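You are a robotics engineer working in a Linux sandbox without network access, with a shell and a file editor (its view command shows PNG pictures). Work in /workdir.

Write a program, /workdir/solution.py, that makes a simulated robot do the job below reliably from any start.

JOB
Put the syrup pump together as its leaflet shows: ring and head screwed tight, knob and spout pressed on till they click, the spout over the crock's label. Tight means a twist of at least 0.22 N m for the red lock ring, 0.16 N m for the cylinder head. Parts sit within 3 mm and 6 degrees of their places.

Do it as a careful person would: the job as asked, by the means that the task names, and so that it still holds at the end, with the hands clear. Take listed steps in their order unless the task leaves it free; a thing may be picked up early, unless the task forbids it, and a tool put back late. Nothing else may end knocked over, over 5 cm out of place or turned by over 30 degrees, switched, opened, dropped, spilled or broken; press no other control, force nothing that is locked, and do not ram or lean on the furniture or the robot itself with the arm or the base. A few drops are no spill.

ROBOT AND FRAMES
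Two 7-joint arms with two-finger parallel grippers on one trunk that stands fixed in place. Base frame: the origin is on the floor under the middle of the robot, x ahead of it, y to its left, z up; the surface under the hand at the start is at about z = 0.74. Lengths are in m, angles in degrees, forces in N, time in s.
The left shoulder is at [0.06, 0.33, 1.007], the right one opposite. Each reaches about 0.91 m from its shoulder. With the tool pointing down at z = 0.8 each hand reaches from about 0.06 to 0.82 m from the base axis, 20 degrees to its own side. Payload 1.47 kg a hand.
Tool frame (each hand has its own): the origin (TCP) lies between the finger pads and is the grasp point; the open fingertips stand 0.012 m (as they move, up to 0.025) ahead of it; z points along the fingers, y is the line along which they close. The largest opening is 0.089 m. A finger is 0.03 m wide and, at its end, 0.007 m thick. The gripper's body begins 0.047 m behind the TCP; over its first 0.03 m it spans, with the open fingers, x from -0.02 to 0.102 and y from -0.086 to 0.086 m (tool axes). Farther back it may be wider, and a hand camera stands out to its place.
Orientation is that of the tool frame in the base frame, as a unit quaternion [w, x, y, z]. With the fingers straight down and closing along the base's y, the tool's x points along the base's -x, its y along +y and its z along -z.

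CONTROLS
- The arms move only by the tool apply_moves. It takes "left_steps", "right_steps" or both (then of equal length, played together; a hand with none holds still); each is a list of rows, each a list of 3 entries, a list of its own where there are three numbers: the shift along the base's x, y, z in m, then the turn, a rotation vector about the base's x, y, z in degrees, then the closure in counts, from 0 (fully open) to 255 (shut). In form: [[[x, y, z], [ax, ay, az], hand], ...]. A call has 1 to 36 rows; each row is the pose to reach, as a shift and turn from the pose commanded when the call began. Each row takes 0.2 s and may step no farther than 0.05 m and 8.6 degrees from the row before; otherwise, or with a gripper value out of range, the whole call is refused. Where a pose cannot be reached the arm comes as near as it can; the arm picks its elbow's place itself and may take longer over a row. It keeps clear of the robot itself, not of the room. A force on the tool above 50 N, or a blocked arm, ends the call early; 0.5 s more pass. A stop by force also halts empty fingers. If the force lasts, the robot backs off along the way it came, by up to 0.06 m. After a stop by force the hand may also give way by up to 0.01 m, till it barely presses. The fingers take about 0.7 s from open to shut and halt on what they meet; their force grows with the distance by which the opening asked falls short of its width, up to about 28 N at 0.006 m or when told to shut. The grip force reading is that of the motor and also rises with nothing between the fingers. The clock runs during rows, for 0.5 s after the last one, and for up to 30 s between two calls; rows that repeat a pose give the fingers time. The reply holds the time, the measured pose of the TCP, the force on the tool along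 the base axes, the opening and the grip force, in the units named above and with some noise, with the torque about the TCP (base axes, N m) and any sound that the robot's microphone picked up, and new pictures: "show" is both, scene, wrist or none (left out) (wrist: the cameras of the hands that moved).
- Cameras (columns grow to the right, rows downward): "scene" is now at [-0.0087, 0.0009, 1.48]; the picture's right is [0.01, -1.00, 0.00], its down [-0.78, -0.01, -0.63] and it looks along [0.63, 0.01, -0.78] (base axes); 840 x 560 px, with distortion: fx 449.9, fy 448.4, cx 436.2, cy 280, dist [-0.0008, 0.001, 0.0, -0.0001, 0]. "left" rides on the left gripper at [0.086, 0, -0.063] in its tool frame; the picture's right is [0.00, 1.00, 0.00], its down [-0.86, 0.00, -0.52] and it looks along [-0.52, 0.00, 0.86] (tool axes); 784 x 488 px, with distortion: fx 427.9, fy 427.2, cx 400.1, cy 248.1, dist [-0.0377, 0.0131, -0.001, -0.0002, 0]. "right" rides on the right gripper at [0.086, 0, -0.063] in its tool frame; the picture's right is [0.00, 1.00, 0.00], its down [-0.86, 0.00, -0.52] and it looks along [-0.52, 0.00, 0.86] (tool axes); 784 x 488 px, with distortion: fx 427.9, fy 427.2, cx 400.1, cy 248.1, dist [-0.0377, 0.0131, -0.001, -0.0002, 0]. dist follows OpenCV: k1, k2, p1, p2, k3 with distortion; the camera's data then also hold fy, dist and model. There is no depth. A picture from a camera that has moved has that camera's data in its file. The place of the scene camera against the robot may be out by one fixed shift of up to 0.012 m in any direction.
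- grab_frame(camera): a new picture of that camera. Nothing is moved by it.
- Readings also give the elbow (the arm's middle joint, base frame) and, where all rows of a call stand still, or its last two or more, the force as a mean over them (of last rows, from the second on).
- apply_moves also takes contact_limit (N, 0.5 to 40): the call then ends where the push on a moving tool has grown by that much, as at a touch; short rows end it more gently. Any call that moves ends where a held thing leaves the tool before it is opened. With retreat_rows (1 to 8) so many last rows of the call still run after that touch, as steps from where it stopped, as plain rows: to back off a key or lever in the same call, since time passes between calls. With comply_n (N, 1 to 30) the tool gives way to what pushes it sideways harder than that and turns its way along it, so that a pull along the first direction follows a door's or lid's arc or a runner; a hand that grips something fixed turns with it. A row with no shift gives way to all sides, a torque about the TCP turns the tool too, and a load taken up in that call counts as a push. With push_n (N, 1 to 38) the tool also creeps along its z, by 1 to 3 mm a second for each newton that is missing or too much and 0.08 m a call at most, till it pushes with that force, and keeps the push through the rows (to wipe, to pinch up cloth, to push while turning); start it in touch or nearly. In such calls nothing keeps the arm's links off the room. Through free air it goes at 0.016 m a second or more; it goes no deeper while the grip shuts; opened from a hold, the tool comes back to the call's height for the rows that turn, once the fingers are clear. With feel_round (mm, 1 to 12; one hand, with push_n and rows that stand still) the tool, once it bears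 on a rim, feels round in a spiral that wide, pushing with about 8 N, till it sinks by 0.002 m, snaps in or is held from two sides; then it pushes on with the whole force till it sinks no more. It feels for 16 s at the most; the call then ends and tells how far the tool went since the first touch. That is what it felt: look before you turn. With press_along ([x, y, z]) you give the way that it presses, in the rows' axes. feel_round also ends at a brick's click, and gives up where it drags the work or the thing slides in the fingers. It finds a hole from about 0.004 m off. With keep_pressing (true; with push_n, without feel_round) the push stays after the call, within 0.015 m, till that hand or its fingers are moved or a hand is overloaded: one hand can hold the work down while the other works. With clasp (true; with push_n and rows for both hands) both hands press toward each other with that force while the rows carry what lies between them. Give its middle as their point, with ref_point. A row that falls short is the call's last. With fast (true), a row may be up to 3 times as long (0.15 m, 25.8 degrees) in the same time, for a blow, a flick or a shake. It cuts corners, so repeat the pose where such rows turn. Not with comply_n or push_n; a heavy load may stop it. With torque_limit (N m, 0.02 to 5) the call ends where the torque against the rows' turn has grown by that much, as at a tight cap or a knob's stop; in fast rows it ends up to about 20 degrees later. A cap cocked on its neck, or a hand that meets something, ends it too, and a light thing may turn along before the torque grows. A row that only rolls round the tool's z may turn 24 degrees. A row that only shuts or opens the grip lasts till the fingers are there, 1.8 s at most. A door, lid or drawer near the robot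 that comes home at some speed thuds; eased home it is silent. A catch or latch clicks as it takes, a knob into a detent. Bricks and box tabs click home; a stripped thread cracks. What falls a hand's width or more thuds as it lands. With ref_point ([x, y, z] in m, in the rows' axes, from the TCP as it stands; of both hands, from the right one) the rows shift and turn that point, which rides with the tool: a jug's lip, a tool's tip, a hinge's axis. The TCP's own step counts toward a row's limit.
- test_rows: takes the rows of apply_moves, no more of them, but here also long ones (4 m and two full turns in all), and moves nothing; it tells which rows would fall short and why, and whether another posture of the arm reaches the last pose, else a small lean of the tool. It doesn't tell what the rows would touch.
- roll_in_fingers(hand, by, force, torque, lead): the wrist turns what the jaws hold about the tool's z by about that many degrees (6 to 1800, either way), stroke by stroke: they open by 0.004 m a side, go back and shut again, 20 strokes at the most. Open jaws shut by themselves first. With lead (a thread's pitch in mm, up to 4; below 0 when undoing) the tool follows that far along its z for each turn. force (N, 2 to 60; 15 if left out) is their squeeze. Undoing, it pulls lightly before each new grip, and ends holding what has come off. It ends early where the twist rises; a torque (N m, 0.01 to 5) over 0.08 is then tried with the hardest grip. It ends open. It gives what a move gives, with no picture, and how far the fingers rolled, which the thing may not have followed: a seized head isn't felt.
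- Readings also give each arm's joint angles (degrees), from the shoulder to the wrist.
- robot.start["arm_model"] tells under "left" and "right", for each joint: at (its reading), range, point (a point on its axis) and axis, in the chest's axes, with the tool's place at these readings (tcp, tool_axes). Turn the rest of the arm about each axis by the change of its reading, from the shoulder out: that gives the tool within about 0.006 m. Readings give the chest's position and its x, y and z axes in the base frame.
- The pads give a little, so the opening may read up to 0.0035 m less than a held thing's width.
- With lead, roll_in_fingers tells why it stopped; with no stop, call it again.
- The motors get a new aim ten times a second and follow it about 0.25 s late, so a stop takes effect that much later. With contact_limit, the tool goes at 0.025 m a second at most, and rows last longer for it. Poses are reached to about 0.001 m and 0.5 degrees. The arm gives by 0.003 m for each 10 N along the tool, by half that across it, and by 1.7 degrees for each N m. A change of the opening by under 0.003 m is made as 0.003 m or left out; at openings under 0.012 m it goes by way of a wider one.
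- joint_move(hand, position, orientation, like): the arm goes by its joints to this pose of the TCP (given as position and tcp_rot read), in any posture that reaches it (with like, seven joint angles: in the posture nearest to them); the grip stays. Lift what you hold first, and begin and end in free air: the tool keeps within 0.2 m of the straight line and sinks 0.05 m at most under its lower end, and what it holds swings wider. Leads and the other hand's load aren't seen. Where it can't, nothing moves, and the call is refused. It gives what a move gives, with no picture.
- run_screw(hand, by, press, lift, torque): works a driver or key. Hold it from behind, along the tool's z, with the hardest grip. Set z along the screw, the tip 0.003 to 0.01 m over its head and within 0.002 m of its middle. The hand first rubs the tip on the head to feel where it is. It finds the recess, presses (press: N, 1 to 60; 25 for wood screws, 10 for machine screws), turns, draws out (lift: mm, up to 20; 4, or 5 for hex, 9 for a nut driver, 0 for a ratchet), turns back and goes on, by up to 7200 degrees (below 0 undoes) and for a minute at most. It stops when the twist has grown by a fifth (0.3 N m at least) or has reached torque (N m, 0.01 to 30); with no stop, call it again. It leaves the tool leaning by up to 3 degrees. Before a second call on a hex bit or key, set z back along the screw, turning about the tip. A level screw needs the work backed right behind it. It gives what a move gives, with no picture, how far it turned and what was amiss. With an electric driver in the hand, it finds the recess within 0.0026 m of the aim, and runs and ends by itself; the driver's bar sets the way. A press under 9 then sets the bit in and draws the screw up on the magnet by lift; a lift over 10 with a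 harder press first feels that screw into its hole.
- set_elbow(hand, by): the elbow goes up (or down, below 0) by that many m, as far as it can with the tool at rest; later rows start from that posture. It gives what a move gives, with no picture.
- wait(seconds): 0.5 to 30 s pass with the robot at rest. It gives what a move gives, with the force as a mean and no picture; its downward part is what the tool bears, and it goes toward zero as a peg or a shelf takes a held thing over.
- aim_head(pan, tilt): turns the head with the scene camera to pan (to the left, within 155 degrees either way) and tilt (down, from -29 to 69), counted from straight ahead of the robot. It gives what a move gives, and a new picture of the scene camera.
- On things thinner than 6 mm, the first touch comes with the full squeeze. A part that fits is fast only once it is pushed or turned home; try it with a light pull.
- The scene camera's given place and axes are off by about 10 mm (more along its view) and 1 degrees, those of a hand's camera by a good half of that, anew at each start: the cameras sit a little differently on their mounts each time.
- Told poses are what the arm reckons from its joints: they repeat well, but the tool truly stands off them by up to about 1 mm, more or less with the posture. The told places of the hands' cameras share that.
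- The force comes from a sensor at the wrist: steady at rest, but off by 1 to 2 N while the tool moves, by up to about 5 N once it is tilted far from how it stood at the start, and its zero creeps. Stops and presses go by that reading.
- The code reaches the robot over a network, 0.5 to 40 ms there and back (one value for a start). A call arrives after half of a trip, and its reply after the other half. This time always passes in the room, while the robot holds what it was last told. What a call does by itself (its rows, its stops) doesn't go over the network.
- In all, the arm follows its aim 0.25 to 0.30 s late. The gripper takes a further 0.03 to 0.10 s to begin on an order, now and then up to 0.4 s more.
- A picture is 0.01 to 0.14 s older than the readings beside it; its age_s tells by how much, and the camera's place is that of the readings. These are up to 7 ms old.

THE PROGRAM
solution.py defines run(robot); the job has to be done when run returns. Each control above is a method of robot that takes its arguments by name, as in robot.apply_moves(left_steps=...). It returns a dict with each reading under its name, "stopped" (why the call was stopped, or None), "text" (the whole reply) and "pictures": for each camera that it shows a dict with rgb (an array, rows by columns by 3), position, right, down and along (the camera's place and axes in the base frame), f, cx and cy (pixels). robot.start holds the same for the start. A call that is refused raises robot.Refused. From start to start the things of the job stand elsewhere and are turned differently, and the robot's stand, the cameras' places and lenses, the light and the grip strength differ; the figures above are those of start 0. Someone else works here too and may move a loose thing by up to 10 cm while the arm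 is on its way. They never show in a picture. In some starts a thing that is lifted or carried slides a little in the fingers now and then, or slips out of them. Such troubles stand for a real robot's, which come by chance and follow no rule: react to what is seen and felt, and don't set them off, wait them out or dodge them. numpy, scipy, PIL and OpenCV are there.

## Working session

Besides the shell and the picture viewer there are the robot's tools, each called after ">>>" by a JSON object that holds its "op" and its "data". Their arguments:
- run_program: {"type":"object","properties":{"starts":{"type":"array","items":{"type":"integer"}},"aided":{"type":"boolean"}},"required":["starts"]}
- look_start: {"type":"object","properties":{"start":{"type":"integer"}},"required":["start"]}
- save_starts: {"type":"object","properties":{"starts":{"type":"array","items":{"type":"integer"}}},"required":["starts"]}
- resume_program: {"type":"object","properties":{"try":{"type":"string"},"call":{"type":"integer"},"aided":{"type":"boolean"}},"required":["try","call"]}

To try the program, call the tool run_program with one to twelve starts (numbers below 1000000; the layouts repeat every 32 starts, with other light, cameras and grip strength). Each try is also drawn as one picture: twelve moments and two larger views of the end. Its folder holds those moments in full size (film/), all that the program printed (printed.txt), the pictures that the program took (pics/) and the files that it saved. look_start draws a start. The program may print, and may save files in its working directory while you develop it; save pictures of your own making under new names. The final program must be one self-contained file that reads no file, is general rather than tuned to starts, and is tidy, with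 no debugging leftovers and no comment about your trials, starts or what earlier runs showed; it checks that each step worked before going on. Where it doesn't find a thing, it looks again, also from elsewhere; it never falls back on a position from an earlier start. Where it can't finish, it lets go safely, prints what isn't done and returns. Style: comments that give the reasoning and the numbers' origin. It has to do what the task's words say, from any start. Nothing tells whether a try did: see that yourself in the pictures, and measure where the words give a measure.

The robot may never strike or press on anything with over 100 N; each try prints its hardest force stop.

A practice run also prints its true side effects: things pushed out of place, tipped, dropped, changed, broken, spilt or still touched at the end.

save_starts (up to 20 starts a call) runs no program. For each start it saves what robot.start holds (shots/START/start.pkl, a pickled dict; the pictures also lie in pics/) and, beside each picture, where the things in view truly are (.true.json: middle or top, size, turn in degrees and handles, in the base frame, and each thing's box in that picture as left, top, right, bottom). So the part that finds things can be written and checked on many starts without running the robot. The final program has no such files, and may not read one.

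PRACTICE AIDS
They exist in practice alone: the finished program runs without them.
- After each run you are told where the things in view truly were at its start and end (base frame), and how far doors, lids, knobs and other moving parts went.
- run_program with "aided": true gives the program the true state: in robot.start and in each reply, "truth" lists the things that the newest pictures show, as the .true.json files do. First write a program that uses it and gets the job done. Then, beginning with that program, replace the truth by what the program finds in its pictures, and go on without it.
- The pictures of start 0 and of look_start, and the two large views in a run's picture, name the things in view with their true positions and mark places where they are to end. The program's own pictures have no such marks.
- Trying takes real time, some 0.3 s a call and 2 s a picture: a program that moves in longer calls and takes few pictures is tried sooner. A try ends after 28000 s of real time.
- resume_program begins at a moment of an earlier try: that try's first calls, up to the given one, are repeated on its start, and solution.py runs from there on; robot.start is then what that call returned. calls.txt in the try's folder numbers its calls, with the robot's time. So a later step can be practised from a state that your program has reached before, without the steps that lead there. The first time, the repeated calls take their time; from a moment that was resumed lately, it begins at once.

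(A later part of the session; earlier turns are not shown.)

View /workdir/dev/a.png

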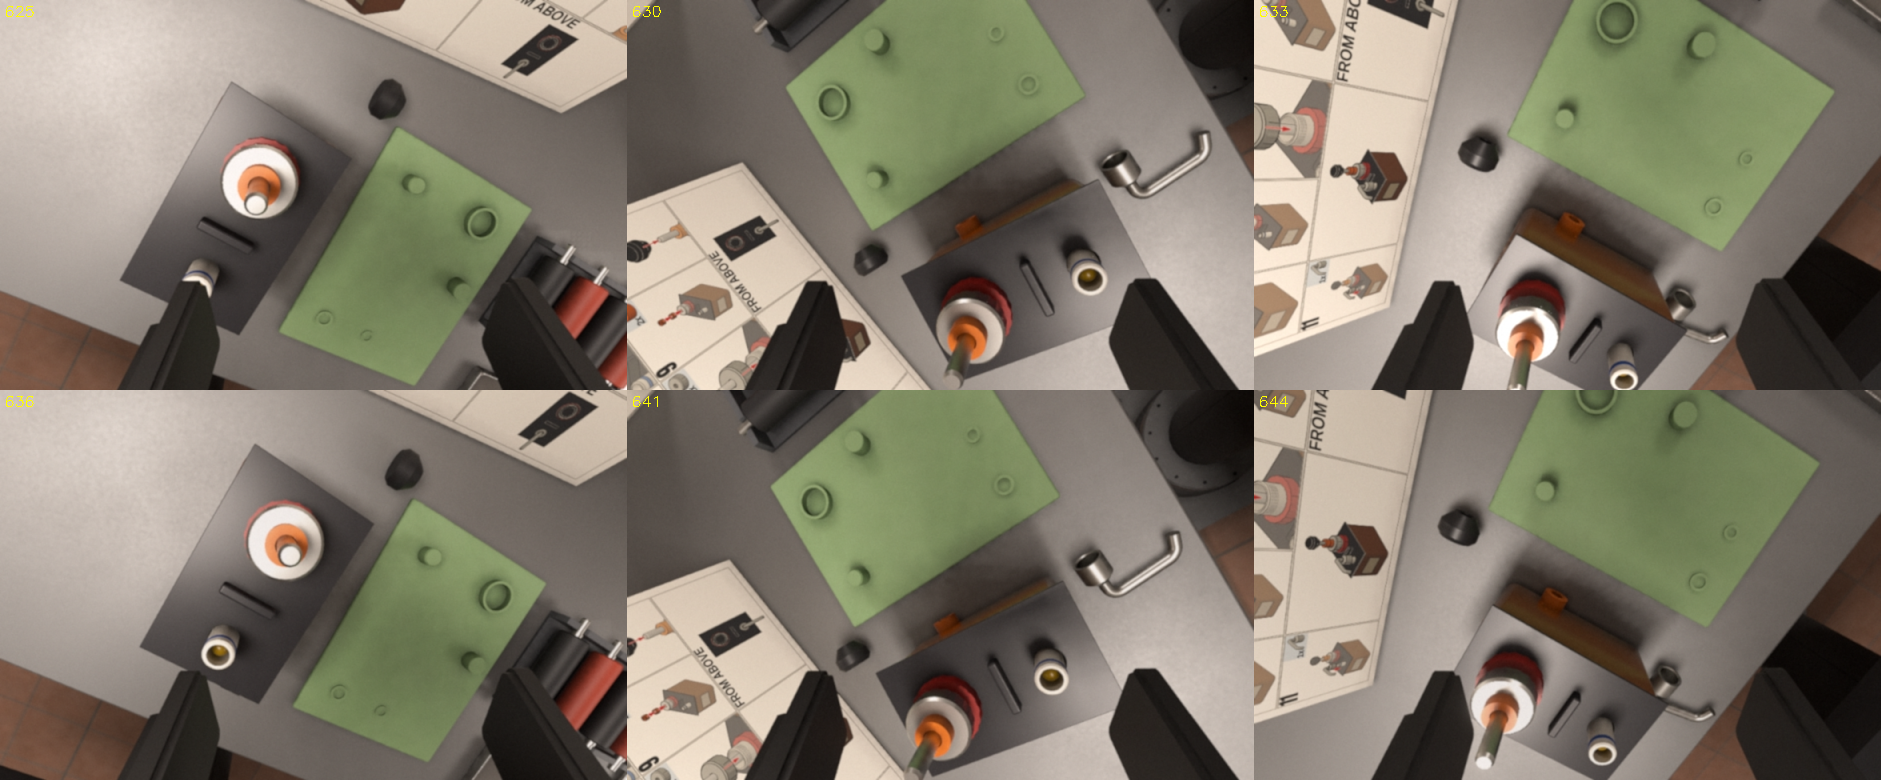

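```bash
cd /workdir; ls; wc -l src/*.py; cat dev/mk.sh
```

```text
dev
pics
runs
shots
solution.py
src
start0
    13 src/00_head.py
    96 src/10_geom.py
   230 src/20_shapes.py
    70 src/25_parts.py
    47 src/28_hand.py
   259 src/30_view.py
   177 src/35_search.py
   412 src/40_bench.py
    79 src/50_chain.py
   307 src/55_arm.py
   121 src/60_grasp.py
   649 src/70_job.py
  2460 total
#!/bin/bash
# mk.sh final | mk.sh dev ["python statements"]
cd /workdir
if [ "$1" = final ]; then cat src/*.py > solution.py; else cat src/*.py dev/hook.py > solution.py; echo "$2" >> solution.py; fi
python -c "
import os; os.chdir('/tmp'); exec(open('/workdir/solution.py').read())"
```

```bash
cd /workdir; cat src/70_job.py
```

```text
# ---------------------------------------------------------------------------------------------
# The job
# ---------------------------------------------------------------------------------------------

PITCH = 2  # mm for each turn, of both threads
# Where a part is tried next if it doesn't go in: two rings, finer than its play of about 2 mm.
SPIRAL = MM * np.vstack([0 * X, 1.8 * turn(Z, [0, 180, 60, 240, 120, 300]) @ X,
                         3.6 * turn(Z, np.arange(0, 360, 36)) @ X])
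RISER = Grip(22, 120, 104, (RISER_X, 0), (0, 180))  # where the pump is held to slide it
WALL = Grip(5, 88, 70, (82.5, 0), (90, 270))  # ... and the empty crock


def lettering(view, crock, others):
    """How strongly light and dark alternate along the middle of the crock's +x wall.

    The wall is glossy and mirrors the table, so the label is told by its letters, not its colour.
    Gives None if the view doesn't show that place.
    """
    points = carry(crock, np.mgrid[85.5:86, -25:25:0.5, 38:66].T[:, :, 0] * MM)
    seen = view.sees(points.reshape(-1, 3), others).reshape(points.shape[:2])
    light = np.log(sample(view.rgb, view.project(points)).mean(2) + 10)
    fine, broad = (ndimage.gaussian_filter(light, (1, width)) for width in (1, 6))
    return np.mean(abs(fine - broad)[seen]) if seen.mean() > 0.3 else None


class Job:
    def __init__(self, robot):
        self.link, self.bench = Link(robot), Bench()
        self.arms = [Arm(self.link, side, self.bench) for side in ('left', 'right')]
        self.arm = self.arms[0]  # the one at work; the other is parked
        self.crock = self.bench.crock
        self.plan = Plan()  # the last one
        self.failures = []  # (arm, tool pose) of the plans that didn't work for this part

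    def use(self, arm):
        self.arms[arm is self.arms[0]].park()
        self.arm = arm
        return arm

    def spotter(self, place):
        """The arm that looks at a place: the nearer one."""
        return self.use(min(self.arms, key=lambda arm: norm(arm.chain.shoulder - place)
                            - 0.1 * (arm is self.arm)))

    # Finding things

    def survey(self):
        """Each hand looks down on its half of the bench from six places. Its fingers stand at
        three openings in these pictures, which so tell as well where its camera truly sits.
        """
        groups = []
        stations = [(0.38, 0.41), (0.63, 0.41), (0.68, 0.19), (0.66, -0.03), (0.38, -0.03),
                    (0.38, 0.19)]
        for arm in map(self.use, self.arms):
            shots = []
            for (x, y), opening in zip(stations, [0.019, 0.054, WIDEST, 0.019, 0.054, WIDEST]):
                eye = np.array([x, y * arm.sign, 1.16])
                ahead = turn_onto(-Z, [max(0.52 - x, 0), 0, TABLE - eye[2]])
                rotation = ahead @ turn(Z, 90 * arm.sign) @ turn(Y, 31) @ DOWN
                arm.go(pose(rotation, eye - rotation @ CAMERA[:3, 3]))
                arm.grip(opening)
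                shots.append(arm.shoot())
            arm.camera, _ = camera_in_tool(shots)
            # Most of what the pictures show is grey table.
            pixels = np.vstack([picture['rgb'][::8, ::8].reshape(-1, 3) for picture, _ in shots])
            arm.grey = np.median((pixels + 1.0) / (pixels.mean(1, keepdims=True) + 1), 0)
            groups.append([arm.view(*shot) for shot in shots])
        self.bench.find_all(groups)
        for thing in self.bench.things:
            if thing.pose is None:
                self.search_for(thing)
        self.bench.strangers = strange_heights(sum(groups, []), self.bench.standing())

    def search_for(self, thing, least=LIKELY):
        """Looks for a thing anew, all over the bench if need be. Gives whether it was found, with
        some least match.
        """
        spots = [np.array([x, y, TABLE]) for x in (0.35, 0.58, 0.81) for y in (-0.3, 0.03, 0.36)]
        hint = np.r_[thing.hint, TABLE]
        best = None, 0
        for spot in [hint] + sorted(spots, key=lambda spot: norm(spot - hint)):
            arm = self.spotter(spot)
            eyes = spot + 0.36 * Z + 0.1 * turn(Z, [60, 180, 300]) @ X
            views = [arm.look_from(eye, spot) for eye in eyes]
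            found = [self.bench.find(thing, [views], spot - 0.2, spot + 0.2)]
            if thing.fallen:
                found.append(self.bench.find(thing, [views], spot - 0.15, spot + 0.15, True))
            best = max(best, *found, key=lambda one: one[1])
            if best[1] > CLEAR:
                break
        if best[1] > least:
            self.bench.put(thing, best[0])
        return best[1] > least

    def recover(self, thing):
        """Finds a lost thing, unless many searches have led nowhere. A load would block the view,
        so that has to be put back first.
        """
        if self.arm.held or len(thing.not_at) > 6 or not self.search_for(thing, FAINT):
            raise Trouble(f"the {thing.name} isn't to be seen")

    def locate(self, thing, views):
        """Measures a thing in close views. Gives whether they showed it about where it was
        thought to be. If they didn't show it at all, it is looked for anew.
        """
        before, middle = thing.pose, thing.middle
        frame, match = thing.measure(before, views, 6)
        if match < SURE:  # someone may have moved it, by up to 0.1 m
            found = self.bench.find(thing, [views], middle - 0.13, middle + 0.13)
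            frame, match = found if found[1] > max(1.1 * match, LIKELY) else (frame, match)
        if thing.sketch:  # the spring matches nearly as well a few coils farther along its axis
            frame, match = max((thing.measure(frame @ pose(place=coils * 6.6 * MM * Z), views, 6)
                                for coils in range(-3, 4)), key=lambda one: one[1])
        if match < FAINT:
            thing.not_at += (middle[:2],)
            self.recover(thing)
            return False
        self.bench.put(thing, frame)
        return norm(thing.middle - middle) < 0.025

    @staticmethod
    def still_there(thing, views):
        """A last look, as someone may have moved the thing while the hand came. If a load hides
        all but some 150 pixels of its outline, the touch has to tell.
        """
        if sum(view.outline(thing.shape, thing.pose)[2].sum() for view in views) < 150:
            return True
        return fit(thing.shape, thing.pose, views, (0.5, 0.5, 0.5, 1, 1, 1), 2)[1] > FAINT

    def find_label(self):
        """Looks whether the label is on the crock's near end; else it is on the far one."""
        bench, crock = self.bench, self.crock
        if crock.pose is None:
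            self.recover(crock)
        for aside in (0, 0.1, -0.1):
            wall, eye = carry(crock.pose, [[0.085, 0, 0.05], [0.24, aside, 0.26]])
            view = self.spotter(wall).look_from(eye, wall)
            if self.locate(crock, [view]):
                score = lettering(view, crock.pose, bench.standing())
                if score is not None:
                    # The letters give about 0.2, the bare wall about 0.01.
                    bench.label = bench.label if score > 0.06 else -bench.label
                    return bench.put(crock, crock.pose)
        raise Trouble("the crock's near end is hidden")

    # Taking a part and putting it down

    def planner(self, part, crock):
        """A planner for carrying a part, with the crock at some pose."""
        things = self.bench.standing(part, self.crock) + [(self.crock.shape, crock)]
        relief = Relief(things, self.bench.strangers, (part.shape, part.pose))
        if self.failures:  # foreign things are only known roughly, and may have been in the way
            relief.strangers, relief.wariness = cv2.dilate(relief.strangers, disc(4)), 30
        return Planner(self.arms, relief, self.failures)

    def way_onto(self, part, crock, ceiling=np.inf):
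        seat = crock @ part.seat(part.loose)
        return self.planner(part, crock).carrying(part, part.pose, seat, ceiling)

    def way_to(self, thing, grip):
        planner = Planner(self.arms, self.bench.round_about(thing), self.failures)
        return planner.bearing(grip, self.bench.placed(thing))

    def make_room(self, part):
        """Slides the crock aside if that makes an awkward part much easier to take and put on."""
        now, ceiling = self.crock.pose, self.way_onto(part, self.crock.pose).cost - 5
        handle = (self.bench.body, RISER) if self.bench.levels else (self.crock, WALL)
        on_crock = part.middle[2] > TABLE + 0.08
        if ceiling < 6 or on_crock or not self.way_to(*handle).arm:
            return
        options = [(20 * np.hypot(x, y) + abs(yaw) / 30, pose(turn(Z, yaw), [x, y, 0]))
                   for x, y, yaw in product((0.05, 0, -0.04, -0.08, -0.13),
                                            (-0.05, 0, 0.03, 0.07, 0.12), (-30, 0, 30))]
        foot = CROCK.skin[CROCK.skin[:, 2] < 3.5 * MM][::3]
        relief, best = self.bench.relief(self.crock), None
        for bother, change in sorted(options, key=lambda option: option[0]):
            place = shifted(now, change[:3, 3]) @ pose(change[:3, :3])
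            room = relief.room(carry(np.array([now, *line(now, place, 0.01)]), foot)).min(1)
            if room.min() >= min(room[0], 6 * MM) and room[-1] > 8 * MM:
                plan = self.way_onto(part, place, ceiling - bother)
                if plan.arm:
                    best, ceiling = place, plan.cost + bother
        for _ in range(2):  # the crock may rock, or turn in the fingers, and so lag behind
            now = self.crock.pose
            if best is None or near(now, best, 12 * MM, 10):
                return
            arm = self.reach_for(*handle)
            if not near(self.crock.pose, now, 6 * MM, 4):  # someone has moved it meanwhile
                return arm.release()
            arm.seize(handle[1].width)
            hold = inverse(arm.tool) @ self.crock.pose
            arm.move(best @ inverse(hold), 4, contact_limit=12)
            self.bench.put(self.crock, arm.tool @ hold)
            arm.release()
            self.inspect(handle[0])

    def make_plan(self, part):
        """Plans a part's way onto the pump, or, if no one grasp does that well, to a better pose
        on the bench. Gives whether it is the first.
        """
        self.plan = direct = self.way_onto(part, self.crock.pose)
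        if direct.cost < 23:
            return True
        planner = self.planner(part, self.crock.pose)
        spot = planner.relief.free_spot(part.shape.reach + 0.04)
        # A part that stands on a peg can be turned there; else it is laid on the table.
        stops = [turned(part.pose, turn(Z, yaw), part.pose[:3, 3]) for yaw in (90, -90, 180)
                 if lean(part.pose) < 12 and 0 not in part.rests]
        for rest, yaw in product(part.rests + part.halfway, range(0, 360, 45)):
            stop = pose(turn(Z, yaw) @ turn(X, rest)) @ pose(place=-part.shape.middle)
            stops.append(shifted(stop, spot - carry(stop, part.shape.skin)[:, 2].min() * Z))
        seat, ceiling = self.bench.placed(part, part.loose), min(direct.cost - 3, 90)
        for stop in map(part.tidied, stops):
            first = planner.carrying(part, part.pose, stop, ceiling)
            if first.arm:
                second = planner.carrying(part, stop, seat, min(ceiling - first.cost, 30))
                onward = second.cost if second.arm else np.inf
                if self.failures and norm((stop - part.pose)[:2, 3]) > 0.15:
                    onward = min(onward, 18)  # then it is a gain just to get it into the open
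                if first.cost + onward < ceiling:
                    self.plan, ceiling = first, first.cost + onward - 1
        if not self.plan.arm:
            part.pose = None
            raise Trouble('no hand can get at it')
        return self.plan is direct

    def approach(self, part):
        """Brings the open fingers over a part. Gives whether the plan leads onto the pump."""
        for attempt in range(5):
            if not attempt or not self.way_onto(part, self.crock.pose).arm:
                self.make_room(part)
            self.make_plan(part)
            first, arm = self.plan, self.use(self.plan.arm)
            views = []
            if part.sketch and lean(part.pose) > 12:  # from the grasp it is only seen end on
                views = [arm.look_from(part.middle + 0.2 * unit(Z - part.pose[:3, 0]), part.middle)]
            if not self.locate(part, views + arm.look_closely(first.pick, part.middle)):
                continue
            direct = self.make_plan(part)
            # What was measured holds only for the posture from which it was seen.
            pick = self.plan.pick
            if self.plan.arm is arm and angle_between(pick[:3, 2], first.pick[:3, 2]) < 35:
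                # In every other try the fingers gape less, in case the part lies in a tight spot.
                arm.grip((self.plan.grip.width + (4 if len(self.failures) % 2 else GAPE)) * MM)
                top = carry(part.pose, part.shape.skin)[:, 2].max()
                up = Z - pick[2, 1] * pick[:3, 1]  # along the pads' faces
                arm.go(shifted(pick, (top + 0.02 - carry(pick, arm.bulk)[:, 2].min()) * up / up[2]))
                if self.still_there(part, [arm.look()]):
                    return direct
        raise Trouble("its place couldn't be made out")

    def take(self, part):
        """Picks a part up. Gives whether it is held so that it can go onto the pump."""
        if part.pose is None:
            self.recover(part)
        direct = self.approach(part)
        arm, plan = self.arm, self.plan
        touched = arm.touches(plan.pick, step=4)
        seen = inverse(arm.tool) @ plan.start
        if touched:  # e.g. on what the part leans against; enough of it may be between the pads
            grips = [grip for grip in part.grips if grip.width == plan.grip.width]
            x, _, z = carry(seen, np.array([grip.contact for grip in grips])).T
            inside = np.minimum(15 * MM - abs(x), fingertip(plan.grip.width * MM) - z)
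            if inside.max() < 2 * MM:
                raise Trouble('the fingers came down on something')
            plan.grip = grips[np.argmax(inside)]
        arm.seize(plan.grip.width)
        # The pads centre the part and square it up; only errors along their faces stay.
        rotation = turn(swing(inverse(plan.grasp), seen) * Y, 1) @ plan.grasp[:3, :3].T
        contact = plan.grip.contact
        arm.hold = pose(rotation, carry(seen, contact) * [1, 0, 1]) @ pose(place=-contact)
        arm.held, part.pose, self.link.clicked = part, plan.start, False
        arm.move(raised(arm.tool, 35), 5)
        return direct

    def set_down(self, frame):
        """Puts the held part on the bench."""
        arm, part = self.arm, self.arm.held
        tool = frame @ inverse(arm.hold)
        arm.go(raised(tool, 35))
        arm.touches(raised(tool, -3))
< truncated lines 282-333 >
... self.locate(self.crock, arm.past_load(views)):
                tool = self.bench.placed(part, part.entry) @ inverse(arm.hold)
                arm.go(raised(tool, 25))
                arm.touches(raised(tool, 10))
                last = [arm.look()]
                self.check_hold(last)
                if self.still_there(self.crock, arm.past_load(last)):
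                    return self.opening_for(part, arm.past_load(views + last))
        raise Trouble("the crock's place couldn't be made out")

    def put_on(self, part):
        """Lowers the held part into its place on the pump and lets go of it."""
        arm, entry = self.arm, self.aim(part)
        if part is self.bench.body:
            entry = self.ease_into_crock(entry)
        elif part.entry > part.loose:
            entry = self.feel_into(part, entry)
        if part is self.bench.head:  # it straightens a leaning rod on its way to the cylinder
            entry = shifted(entry, 0.6 * (self.bench.placed(part, part.entry) - entry)[:3, 3])
        end = raised(entry, part.loose - part.entry) @ inverse(arm.hold)
        if part.entry == part.loose:
            arm.settle(raised(end, 3), arm.hold[:3, 3])
        # The spout mustn't click yet: it can't be turned once it has, and is squared up first.
        if part.drops or part is self.bench.spout:
            arm.touches(end)
        elif not arm.touches(raised(end, -9 - 0.7 * part.rubs), 5 + part.rubs) and not part.rubs:
            raise Trouble('it came down on nothing')
        short = (arm.tool - end)[2, 3] / MM
        if short > 4 and not part.push:
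            raise Trouble(f'it stuck {short:.0f} mm short of its seat')
        proud = short if part.push and short > 3 else 0
        self.bench.mount(part, part.home if part.drops else part.loose + proud)
        arm.release()

    def feel_into(self, part, entry):
        """Lowers the held part into its opening, trying round about if it lands on the rim."""
        arm = self.arm
        for offset in SPIRAL:
            tool = shifted(entry, offset) @ inverse(arm.hold)
            arm.settle(raised(tool, 4), arm.hold[:3, 3])
            arm.touches(raised(tool, -9 - 0.7 * part.rubs), 3 + part.rubs, 1.5)
            short = (arm.tool - tool)[2, 3] / MM
            if short < -4.5:
                return shifted(entry, offset)
            if short > 3:  # it met the rim early, so it has slid down in the fingers
                arm.hold = inverse(tool) @ raised(tool @ arm.hold, -short)
            arm.move(raised(tool, 8 + max(short, 0)), 5)
            self.check_hold([arm.look()])  # the rim may have shifted it in the fingers
        raise Trouble("it doesn't go in")

    def ease_into_crock(self, entry):
        """The body has 2 mm of play and the rim no lead-in: so one end goes in first, tilted and
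        well clear of its wall, and slides up to that wall before the other end comes down.
        """
        arm = self.arm
        steps = (8, 6, 7), (8, -8, 7), (-3, -8, 7), (-2, -12, 0), (-1, -30, 0)  # inward, up, tilt
        for aside, yaw in ((0, 0), (0, 0), (1.5, 0), (-1.5, 0), (0, 1), (0, -1)):
            ways = np.array([[
                entry @ pose(turn(Z, yaw), np.array([-side * inward, aside, up]) * MM)
                @ turned(pose(), turn(Y, side * tilt), side * BODY.high[0] * X) @ inverse(arm.hold)
                for inward, up, tilt in steps] for side in (-1, 1)])
            slack = np.minimum(arm.chain.slack(ways).min(1), 0.03)
            above, inside, at_wall, level, deeper = ways[np.argmax(slack)]
            arm.settle(above, arm.hold[:3, 3])
            if not arm.touches(inside, 4):
                arm.move(at_wall, 3)
                if not (arm.touches(level, 5, 1) or arm.touches(deeper, 5)):
                    return entry @ pose(turn(Z, yaw), aside * MM * Y)
            arm.move(raised(arm.tool, 12 + (above - arm.tool)[2, 3] / MM), 5)
            entry = self.aim(arm.held)  # the touch may have shifted both the crock and the body
        raise Trouble("it doesn't go into the crock")

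    # Fastening a part

    def reach_for(self, thing, grip):
        """Brings the open fingers round a part that is on the pump, or round the crock's wall."""
        for _ in range(4):
            self.plan = self.way_to(thing, grip)
            if not self.plan.arm:
                raise Trouble('no hand can get at it')
            arm = self.use(self.plan.arm)
            seen = self.inspect(thing)
            if near(seen, self.plan.start, 0.025, 20) and self.arm is arm:
                tool = seen @ self.plan.grasp
                arm.grip((grip.width + GAPE) * MM if grip.width else 0)
                arm.go(raised(tool, 45))
                if self.still_there(self.crock, [arm.look()]):
                    arm.touches(tool)
                    if not near(arm.tool, tool, 8 * MM, 4):
                        raise Trouble('the fingers came down on something')
                    return arm
        raise Trouble("the crock's place couldn't be made out")

    def press(self, part):
        """Presses a push fit home, no harder than it takes."""
        arm = self.reach_for(part, part.push)
        free = arm.read('contact_force')
        if part.push.width:
            # The pads square the spout up by its tube. Held there it would jam askew, so they
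            # let go again and press on its cap, just near enough to the tube to keep it from
            # turning. So small a gap can only be reached from a wider one.
            arm.seize(part.push.width)
            for gap in (6, 1):
                arm.grip((part.push.width + gap) * MM)
        for force in (14, 20, 26, 32, 36, 38, 38):
            arm.push(force, free)
            if self.link.clicked:
                break
        arm.ease(free)
        arm.release()
        if part.clicks and not self.link.clicked:
            raise Trouble("it didn't click")

    def straighten(self, part):
        """Sets a part upright that leans in its place."""
        grip = part.grips[-1]
        arm = self.reach_for(part, grip)
        arm.seize(grip.width)
        arm.move(self.bench.placed(part) @ self.plan.grasp, 2, contact_limit=8)
        arm.release()

    def stroke(self, part, axis):
        """How far the hand can go back about a thread's axis, clear and at ease, and how far it
        can turn from there.
        """
        arm, relief, angles = self.arm, self.bench.round_about(part), np.arange(-150, 151, 10)
        frames, now = turned(arm.tool, turn(Z, angles), axis), len(angles) // 2
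        costs = arm.effort(frames, relief) + relief.crowding(carry(raised(frames, -3), arm.bulk))
        joints = arm.chain.solve(frames)[0][:, :6]
        free = (costs < costs[now] + 3) & np.all(abs(joints - joints[now]) < 45, 1)
        runs = ndimage.label(free | (abs(angles) <= 20))[0]
        nearest = sorted(angles[runs == runs[now]], key=abs)[:16]
        return max(nearest), np.ptp(nearest)

    def screw(self, part):
        """Runs a ring down its thread in strokes, clockwise, and tightens it.

        By its own weight the crock holds just 0.2 N m, so toward the thread's end the hand presses
        it onto the table. There the strokes are slow as well, since a stop takes effect late.
        """
        grip = part.grips[0]
        arm = self.reach_for(part, grip)
        axis = (arm.tool @ inverse(self.plan.grasp))[:3, 3]
        by, span = self.stroke(part, axis)
        start = raised(turned(arm.tool, turn(Z, by), axis), -self.bench.levels[part])
        snug, tight, wound = False, False, 0
        while wound < 5 * 360:
            level = self.bench.levels[part]
            left = 360 * (level - part.home) / PITCH
            back = turn(Z, np.linspace(-by, 0, int(by / 8) + 2))
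            arm.follow(turned(raised(start, level), back, axis))
            free, slack = arm.read('contact_force'), arm.twist(axis)
            arm.seize(grip.width)
            if snug or left < 120:
                arm.push(11, free)
            if snug:
                snug, tight = False, self.tighten(part, axis, slack)
            elif left < 120:
                snug = arm.circle(axis, -min(span, 59), 3, torque_limit=0.16)
                snug = snug or arm.twist(axis) - slack > 0.12
            else:
                by = min(span, left - 90)
                snug = arm.circle(axis, -by, sink=PITCH * by / 360, torque_limit=0.16)
            arm.ease(free)
            if tight:
                return arm.release()
            by = max(swing(arm.tool, start)[2], 3)
            wound += by
            self.bench.mount(part, max(level - PITCH * by / 360, part.home + 0.1))
            arm.grip((grip.width + GAPE) * MM)
        raise Trouble("it doesn't get tight")

    def tighten(self, part, axis, slack):
        """Twists a snug ring in small steps, reading the twist at rest, until that is well over
        what the job asks. Gives whether it got there.
        """
        for step in range(20):
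            self.arm.circle(axis, -1.5)
            twist = self.arm.twist(axis) - slack
            if twist > part.torque + 0.14:
                return True
            if step > 5 and twist < 0.08:
                break
        return False

    # Checking

    def sight(self, thing):
        """A part's pose on the pump, and how well it matches there. It is seen from where the
        hand works on it, or from above if it lies deep in a tube.
        """
        bench = self.bench
        for _ in range(3):
            frame = bench.placed(thing)
            if thing.drops:
                mouth = bench.placed(thing, MOUTH)[:3, 3]
                views = [self.arm.look_from(mouth + 0.17 * Z, mouth)]
            else:
                views = self.arm.look_closely(frame @ self.plan.grasp, frame[:3, 3])
            if self.locate(self.crock, views):
                break
        guess, rest = bench.placed(thing), [(bench.pump(thing), self.crock.pose)]
        if thing is self.crock:
            return guess, 1
        if thing is bench.plunger:  # it can lean by some 7 degrees, about its seal
            return fit(PLUNGER, guess, views, (5, 5, 0.02, 1, 1, 1), 14, rest, pivot=SEAL.mean(0))
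        frame, match = fit(thing.sketch or thing.shape, guess, views, (2, 2, 2, 2, 2, 1), 4, rest)
        match *= thing.evidence(frame, views, rest)
        return shifted(guess, (frame - guess)[:3, 3] * [1, 1, 0]), match

    def inspect(self, thing):
        """Makes sure that a part is on the pump, and gives its pose there."""
        frame, match = self.sight(thing)
        if match > 0.7 * FAINT:
            return frame
        if self.search_for(thing, CLEAR):
            self.bench.mount(thing, None)
            raise Trouble("it isn't on the pump")
        print(f"{thing.name}: it was felt to go on and lies nowhere else, but can't be made out")
        return self.bench.placed(thing)

    def check_fall(self, part):
        """Looks whether a part that slipped out right over its place has dropped into it."""
        tool = self.bench.placed(part, part.loose) @ self.plan.grasp
        if norm(part.hint - tool[:2, 3]) < 0.02 and not part.rubs:
            self.bench.mount(part, part.home if part.drops else part.loose)
            if self.sight(part)[1] < LIKELY:
                self.bench.mount(part, None)

    def assemble(self, part):
        """Does one step of the leaflet, from whatever state an earlier try has left."""
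        levels = self.bench.levels
        if part.fallen and part.pose is None and part not in levels and self.plan.arm:
            self.check_fall(part)
        for _ in range(3):
            if part not in levels:
                if self.take(part):
                    self.put_on(part)
                else:
                    self.set_down(self.plan.goal)
                    if part.fallen:  # turned halfway, it may drop over or roll on
                        self.recover(part)
        if part not in levels:
            raise Trouble("it couldn't be brought within reach")
        if part.torque and levels[part] != part.home:
            self.screw(part)
        elif levels[part] != part.home and not self.link.clicked:
            self.press(part)
        self.bench.mount(part, part.home)
        for _ in range(3):
            if lean(self.inspect(part)) < 2.5:
                break
            self.straighten(part)

    def off_centre(self):
        """The poses of the pump and of the crock, each by itself, from views of all four walls."""
        now = self.crock.pose
        middle, *eyes = carry(now, [0.06 * Z, *turn(Z, [50, 130, 230, 310]) @ [0.22, 0, 0.3]])
        arm = self.spotter(middle)
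        views = [arm.look_from(eye, middle) for eye in eyes]
        pump = Shape(*self.crock.shape.solids[1:])
        seen = [fit(shape, now, views, (0.02, 0.02, 2, 2, 2, 1), 5, [(other, now)])[0]
                for shape, other in ((pump, CROCK), (CROCK, pump))]
        return [pose(turn(Z, heading(frame)), [*frame[:2, 3], TABLE]) for frame in seen]

    def centre(self):
        """The work pushes the pump to the end of its play in the crock, nearly 3 mm off its
        place. So in the end it is slid back to the middle, by the spout's cap.
        """
        spout = self.bench.spout
        for _ in range(3):
            pump, crock = self.off_centre()
            if near(pump, crock, 1.5 * MM, 1.2):
                return
            arm = self.reach_for(spout, spout.grips[0])
            goal = crock @ inverse(pump) @ arm.tool
            arm.seize(spout.grips[0].width)
            arm.move(raised(goal, 2), 1)
            arm.move(goal, 1)
            arm.release()

    def collect(self):
        """Gets ready for another try. Whatever went wrong may have moved the crock."""
        self.let_go()
        if self.plan.arm:
            self.failures.append((self.plan.arm, self.plan.pick))
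        if self.crock.pose is not None:
            self.recover(self.crock)

    def persist(self, name, step, *arguments):
        """Tries a step until it works, a few times at most. Gives whether it did."""
        self.failures = []
        for attempt in range(7):
            try:
                if attempt:
                    self.collect()
                step(*arguments)
                return True
            except Trouble as trouble:
                print(f'{name}: {trouble}')
        return False

    def finish(self):
        for arm in (self.arm, *self.arms):
            arm.park()


def run(robot):
    job = Job(robot)
    left = list(job.bench.parts)
    if job.persist('survey', job.survey) and job.persist('label', job.find_label):
        while left and job.persist(left[0].name, job.assemble, left[0]):
            del left[0]
    if left or not job.persist('centring', job.centre):
        job.persist('letting go', job.let_go)
    job.persist('parking', job.finish)
    print('Not done: ' + ', '.join(part.name for part in left) if left else 'The pump is together.')
```

```bash
cd /workdir; cat src/35_search.py; sed -n 280,335p src/70_job.py
```

```text
# ---------------------------------------------------------------------------------------------
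# Finding things whose place isn't known
# ---------------------------------------------------------------------------------------------

TABLE = 0.74

# Colours as ranges of hue (degrees), saturation and brightness (the table's is 1).
RED = (-20, 14), (0.28, 1), (0.3, 9)
ORANGE = (14, 35), (0.4, 1), (0.45, 9)  # the brass nuts of the next bench have a hue of 40
BROWN = (10, 36), (0.35, 1), (0.1, 1.6)
YELLOW = (36, 66), (0.33, 1), (0.5, 9)
GREEN = (70, 140), (0.09, 1), (0.3, 9)
BLUE = (195, 245), (0.22, 1), (0.08, 9)
BLACK = (0, 360), (0, 0.25), (0, 0.72)
GREY = (0, 360), (0, 0.2), (0.35, 9)
ANY = (0, 360), (0, 1), (0, 9)


def fibonacci_sphere(count):
    height = np.linspace(-1, 1, count)
    return turn(Z, 137.5 * np.arange(count)) @ X * np.sqrt(1 - height ** 2)[:, None] \
        + np.outer(height, Z)


@lru_cache(16)
class Pattern:
    """A shape's outline as seen from all round, thinned to a few points for a quick search.

    After them comes the place of the seal, should it wear one.
    """

    SIDES = fibonacci_sphere(160)
    POINTS = 32

    def __init__(self, shape):
        outlines = []
        for side in self.SIDES:
            rows = shape.edges(shape.middle + 0.4 * side)
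            run = np.cumsum(rows[:, 6] * norm(np.cross(rows[:, 3:6], side)))
            shares = (np.arange(self.POINTS) + 0.5) / self.POINTS
            rows = rows[np.searchsorted(run, shares * run[-1]), :6]
            outlines.append([*rows, [*SEAL.mean(0), *Z]])
        outlines = np.array(outlines, np.float32)
        self.points, self.directions = outlines[..., :3] - shape.middle, outlines[..., 3:6]

    def pixels(self, view, middles, rotations):
        """For each rotation, about its own middle or a common one: the outline's pixels, and
        each edge's bearing.
        """
        middles, back = np.reshape(middles, (-1, 1, 3)), np.swapaxes(rotations, 1, 2)
        side = np.argmax(((view.eye - middles) @ rotations)[:, 0] @ self.SIDES.T, 1)
        points = middles + self.points[side] @ back
        pixels = view.project(points)
        run = view.project(points + self.directions[side] @ back * MM) - pixels
        bearing = np.round(np.arctan2(run[..., 0], -run[..., 1]) / np.pi * BEARINGS) % BEARINGS
        bearing[:, -1] = BEARINGS
        return pixels, bearing.astype(np.int32)


def edge_votes(view, colour, scale, margin):
    """For each bearing and pixel (at half size): how clear an edge of that colour runs near by.

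    Edges that cross it count against it, so that clutter doesn't match every outline. What the
    view doesn't show, and a margin round the picture, count neither for nor against. One more
    layer counts against places that have no blue within a seal's radius.
    """
    radius = 1.5 * MM * scale
    near = cv2.dilate(view.coloured(colour), disc(2 * radius))[::2, ::2]
    votes = np.array([cv2.GaussianBlur(cv2.dilate(edges * near, disc(radius)), (0, 0), 0.8 * radius)
                      for edges in view.bearings], np.int16)
    votes -= np.roll(votes, BEARINGS // 2, 0) // 2 + 25
    blue = cv2.dilate(view.coloured(BLUE)[::2, ::2], disc(9 * MM * scale))
    votes = np.vstack([votes, [np.where(blue, 0, -100)]]) * view.open[::2, ::2]
    return np.pad(votes.astype(np.int8), [(0, 0), (margin, margin), (margin, margin)])


def search(part, views, ground, odds, low, high, count=10):
    """The likeliest places of a part between two corners of the table, as (votes, rough poses
    there, the likeliest first).

    The part is tried in all its attitudes on a 4 mm grid. Within a tile of the grid it looks
    much the same, so one set of pixel offsets serves the whole tile. For any places, ground gives
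    their heights and odds how much their votes count.
    """
    shape, rotations, size = part.shape, part.attitudes, 16
    lifts = -((shape.skin[::3] - shape.middle) @ rotations[:, 2].T).min(0)
    tile = np.mgrid[:size, :size, :1].reshape(3, -1).T * 4 * MM
    corners = np.mgrid[low[0]:high[0]:size * 4 * MM, low[1]:high[1]:size * 4 * MM, :1]
    cells = corners.reshape(3, -1).T[:, None] + tile
    cells[..., 2] = ground(cells) + lifts.mean()
    scores = np.zeros(cells.shape[:2] + (len(rotations),), np.int16)
    for view in views:
        shown = np.flatnonzero(view.sees(cells).any(1))
        if not len(shown):
            continue
        scales = view.scale(cells[shown].mean(1))
        margin = int(scales.max() * shape.reach) + 2
        votes = edge_votes(view, part.colour, np.median(scales), margin)
        strides = np.array(votes.strides[::-1], np.int32)
        for i in shown:
            middle = cells[i].mean(0)
            pixels, bearing = Pattern(part.sketch or shape).pixels(view, middle, rotations)
            raised = view.project(middle + np.outer(lifts - lifts.mean(), Z)) - view.project(middle)
            offsets = np.int32(np.round((pixels - view.project(middle) + raised[:, None]) / 2))
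            places = np.round(view.project(cells[i]) / 2).astype(np.int32)
            inside = np.all((places >= 0) & (places < view.bearings.shape[:0:-1]), 1)
            index = np.add.outer((offsets @ strides[:2] + bearing * strides[2]).T,
                                 (places[inside] + margin) @ strides[:2])
            cast = votes.take(index, mode='clip')
            # Where a seal has to show, it weighs as much as a quarter of the outline.
            from_side = abs(unit(view.eye - middle) @ rotations[:, :, 2].T) < 0.75
            seal = cast[-1].T * np.int16(8 * part.sealed * from_side)
            scores[i, inside] += cast[:-1].sum(0, dtype=np.int16).T + seal
    best = (scores.max(2) * odds(cells)).ravel()
    cells, scores = cells.reshape(-1, 3), scores.reshape(-1, len(rotations))
    found = []
    while len(found) < count and best.max() > 0:
        close = np.flatnonzero(norm(cells - cells[np.argmax(best)]) < 0.3 * shape.reach + 5 * MM)
        middles = cells[close[scores[close].argmax(0)]] + np.outer(lifts - lifts.mean(), Z)
        poses = pose(rotations, middles) @ pose(place=-shape.middle)
        found.append((best.max(), poses[np.argsort(-scores[close].max(0))]))
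        best[close], scores[close] = 0, 0
    return found


def search_freely(part, views, bears, low, high):
    """As search, for a part that has fallen and may lie on anything, in any attitude.

    There are too many such poses to try them all. So a crowd of random ones climbs toward more
    votes by random steps; from stage to stage the crowd is thinned and the votes get sharper.
    For points on the part and a play, bears tells whether it could lie so.
    """
    shape, chance = part.shape, np.random.default_rng(views[0].rgb.sum())
    low, high = np.r_[low[:2], TABLE], np.r_[high[:2], TABLE + 0.18]  # the body on the crock's rim

    def tally(poses, maps):
        total = 0
        for view, votes in zip(views, maps):
            pixels, bearing = Pattern(part.sketch or shape).pixels(
                view, carry(poses, shape.middle), poses[:, :3, :3])
            column, row = np.int32(pixels / 2 + 1.5).T
            index = np.ravel_multi_index((bearing.T, row, column), votes.shape, mode='clip')
            total += votes.take(index[:-1]).sum(0, dtype=int)
        return total

    middles = low + (high - low) * chance.random((200000, 3)) ** [1, 1, 2]  # most falls end low
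    poses = pose(Rotation.random(len(middles), chance).as_matrix(), middles)
    poses = poses @ pose(place=-shape.middle)
    for crowd, rounds, blur in ((6000, 40, 3.5), (2500, 70, 1.8), (400, 150, 1)):
        maps = [edge_votes(view, part.colour, blur * view.scale((low + high) / 2), 1)
                for view in views]
        scores = np.concatenate([tally(some, maps) for some in np.array_split(poses, 50)])
        kept = np.argsort(-scores)[:crowd]
        poses, scores = poses[kept], scores[kept]
        for _ in range(rounds):
            # Steps along a few of the part's own axes keep those of its edges that already fit.
            steps = chance.normal(size=(len(kept), 6)) * (chance.random((len(kept), 6)) < 0.45)
            steps *= blur * MM * np.exp(chance.uniform(-0.5, 2, (len(kept), 1)))
            turns = Rotation.from_rotvec(steps[:, :3] / (0.6 * shape.reach)).as_matrix()
            pivots = chance.choice(shape.skin, len(kept))
            tried = poses @ pose(turns, pivots + steps[:, 3:]) @ pose(place=-pivots)
            votes, middles = tally(tried, maps), carry(tried, shape.middle)
            better = (votes > scores) & np.all((middles > low) & (middles < high), 1)
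            poses[better], scores[better] = tried[better], votes[better]
        possible = bears(carry(poses, shape.sparse), 8 * blur * MM)
        if not possible.any():
            return []
        poses, scores = poses[possible], scores[possible]
    found, middles = [], carry(poses, shape.middle)
    while len(found) < 10 and scores.max() > 0:
        best = np.argmax(scores)
        found.append((scores[best], poses[[best]]))
        parallel = angle_between(poses[:, :3, 2], poses[best, :3, 2]) < 20
        scores[parallel & (norm(middles - middles[best]) < 8 * MM)] = 0
    return found


        arm.go(raised(tool, 35))
        arm.touches(raised(tool, -3))
        self.bench.put(part, part.tidied(frame))
        arm.release()

    def let_go(self):
        """After a trouble: puts a held part back where it was, and frees the fingers."""
        if self.arm.held:
            self.set_down(self.arm.held.pose)
        elif self.arm.tool[2, 3] < TALLEST:
            self.arm.release()

    # Putting a part on the pump

    def check_hold(self, views):
        """Measures the held part in the fingers. The camera sees it from one side only, so what
        was known before the grip is kept for a small part, unless it has clearly slid.
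        """
        arm, part = self.arm, self.arm.held
        if part.sketch:  # from so near, any of the spring's coils passes for its end
            return
        views, up = [view.from_tool() for view in views], arm.hold[:3, 2]
        slack = (0.7, 4, 2 * (part is not self.bench.cover) + 0.3, 3, 0.2, 3)
        axes = np.c_[np.cross(Y, up), Y, up]
        kept = fit(part.shape, arm.hold, views, [0.05] * 6, 0.5)
        slid = fit(part.shape, arm.hold, views, slack, 8, axes=axes, pivot=self.plan.grip.contact)
        if slid[1] > kept[1] + 0.12 * part.round:
            arm.hold = slid[0]

    def opening_for(self, part, views):
        """The pose in which a part enters, from a fit of just the piece that takes it."""
        bench, seat = self.bench, self.bench.placed(part, part.entry)
        # The plunger's rod can lean; the pump body only has play in the crock.
        host, slack = bench.plunger, (1.5, 1.5, 0.02, 2, 2, 1)
        if part is bench.body:
            host, slack = self.crock, (0.02, 0.02, 2, 2, 2, 0.2)
        elif part.entry < MOUTH + 10:
            host, slack = bench.body, (0.02, 0.02, 1, 2, 2, 1)
        pivot = carry(inverse(bench.placed(host)), seat[:3, 3])
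        frame, match = fit(host.shape, bench.placed(host), views, slack, 4,
                           [(bench.pump(host), self.crock.pose)], pivot=pivot)
        if match < FAINT:
            return seat
        facing = heading(seat if part.x else frame)
        return pose(turn(Z, facing), [*carry(frame, pivot)[:2], seat[2, 3]])

    def aim(self, part):
        """Brings the held part over its opening, and gives the pose in which it enters there."""
        arm = self.arm
        for _ in range(3):
            seat = self.bench.placed(part, part.entry)
            views = arm.look_closely(seat @ inverse(arm.hold), seat[:3, 3])
            self.check_hold(views)
            if self.locate(self.crock, arm.past_load(views)):
                tool = self.bench.placed(part, part.entry) @ inverse(arm.hold)
                arm.go(raised(tool, 25))
```

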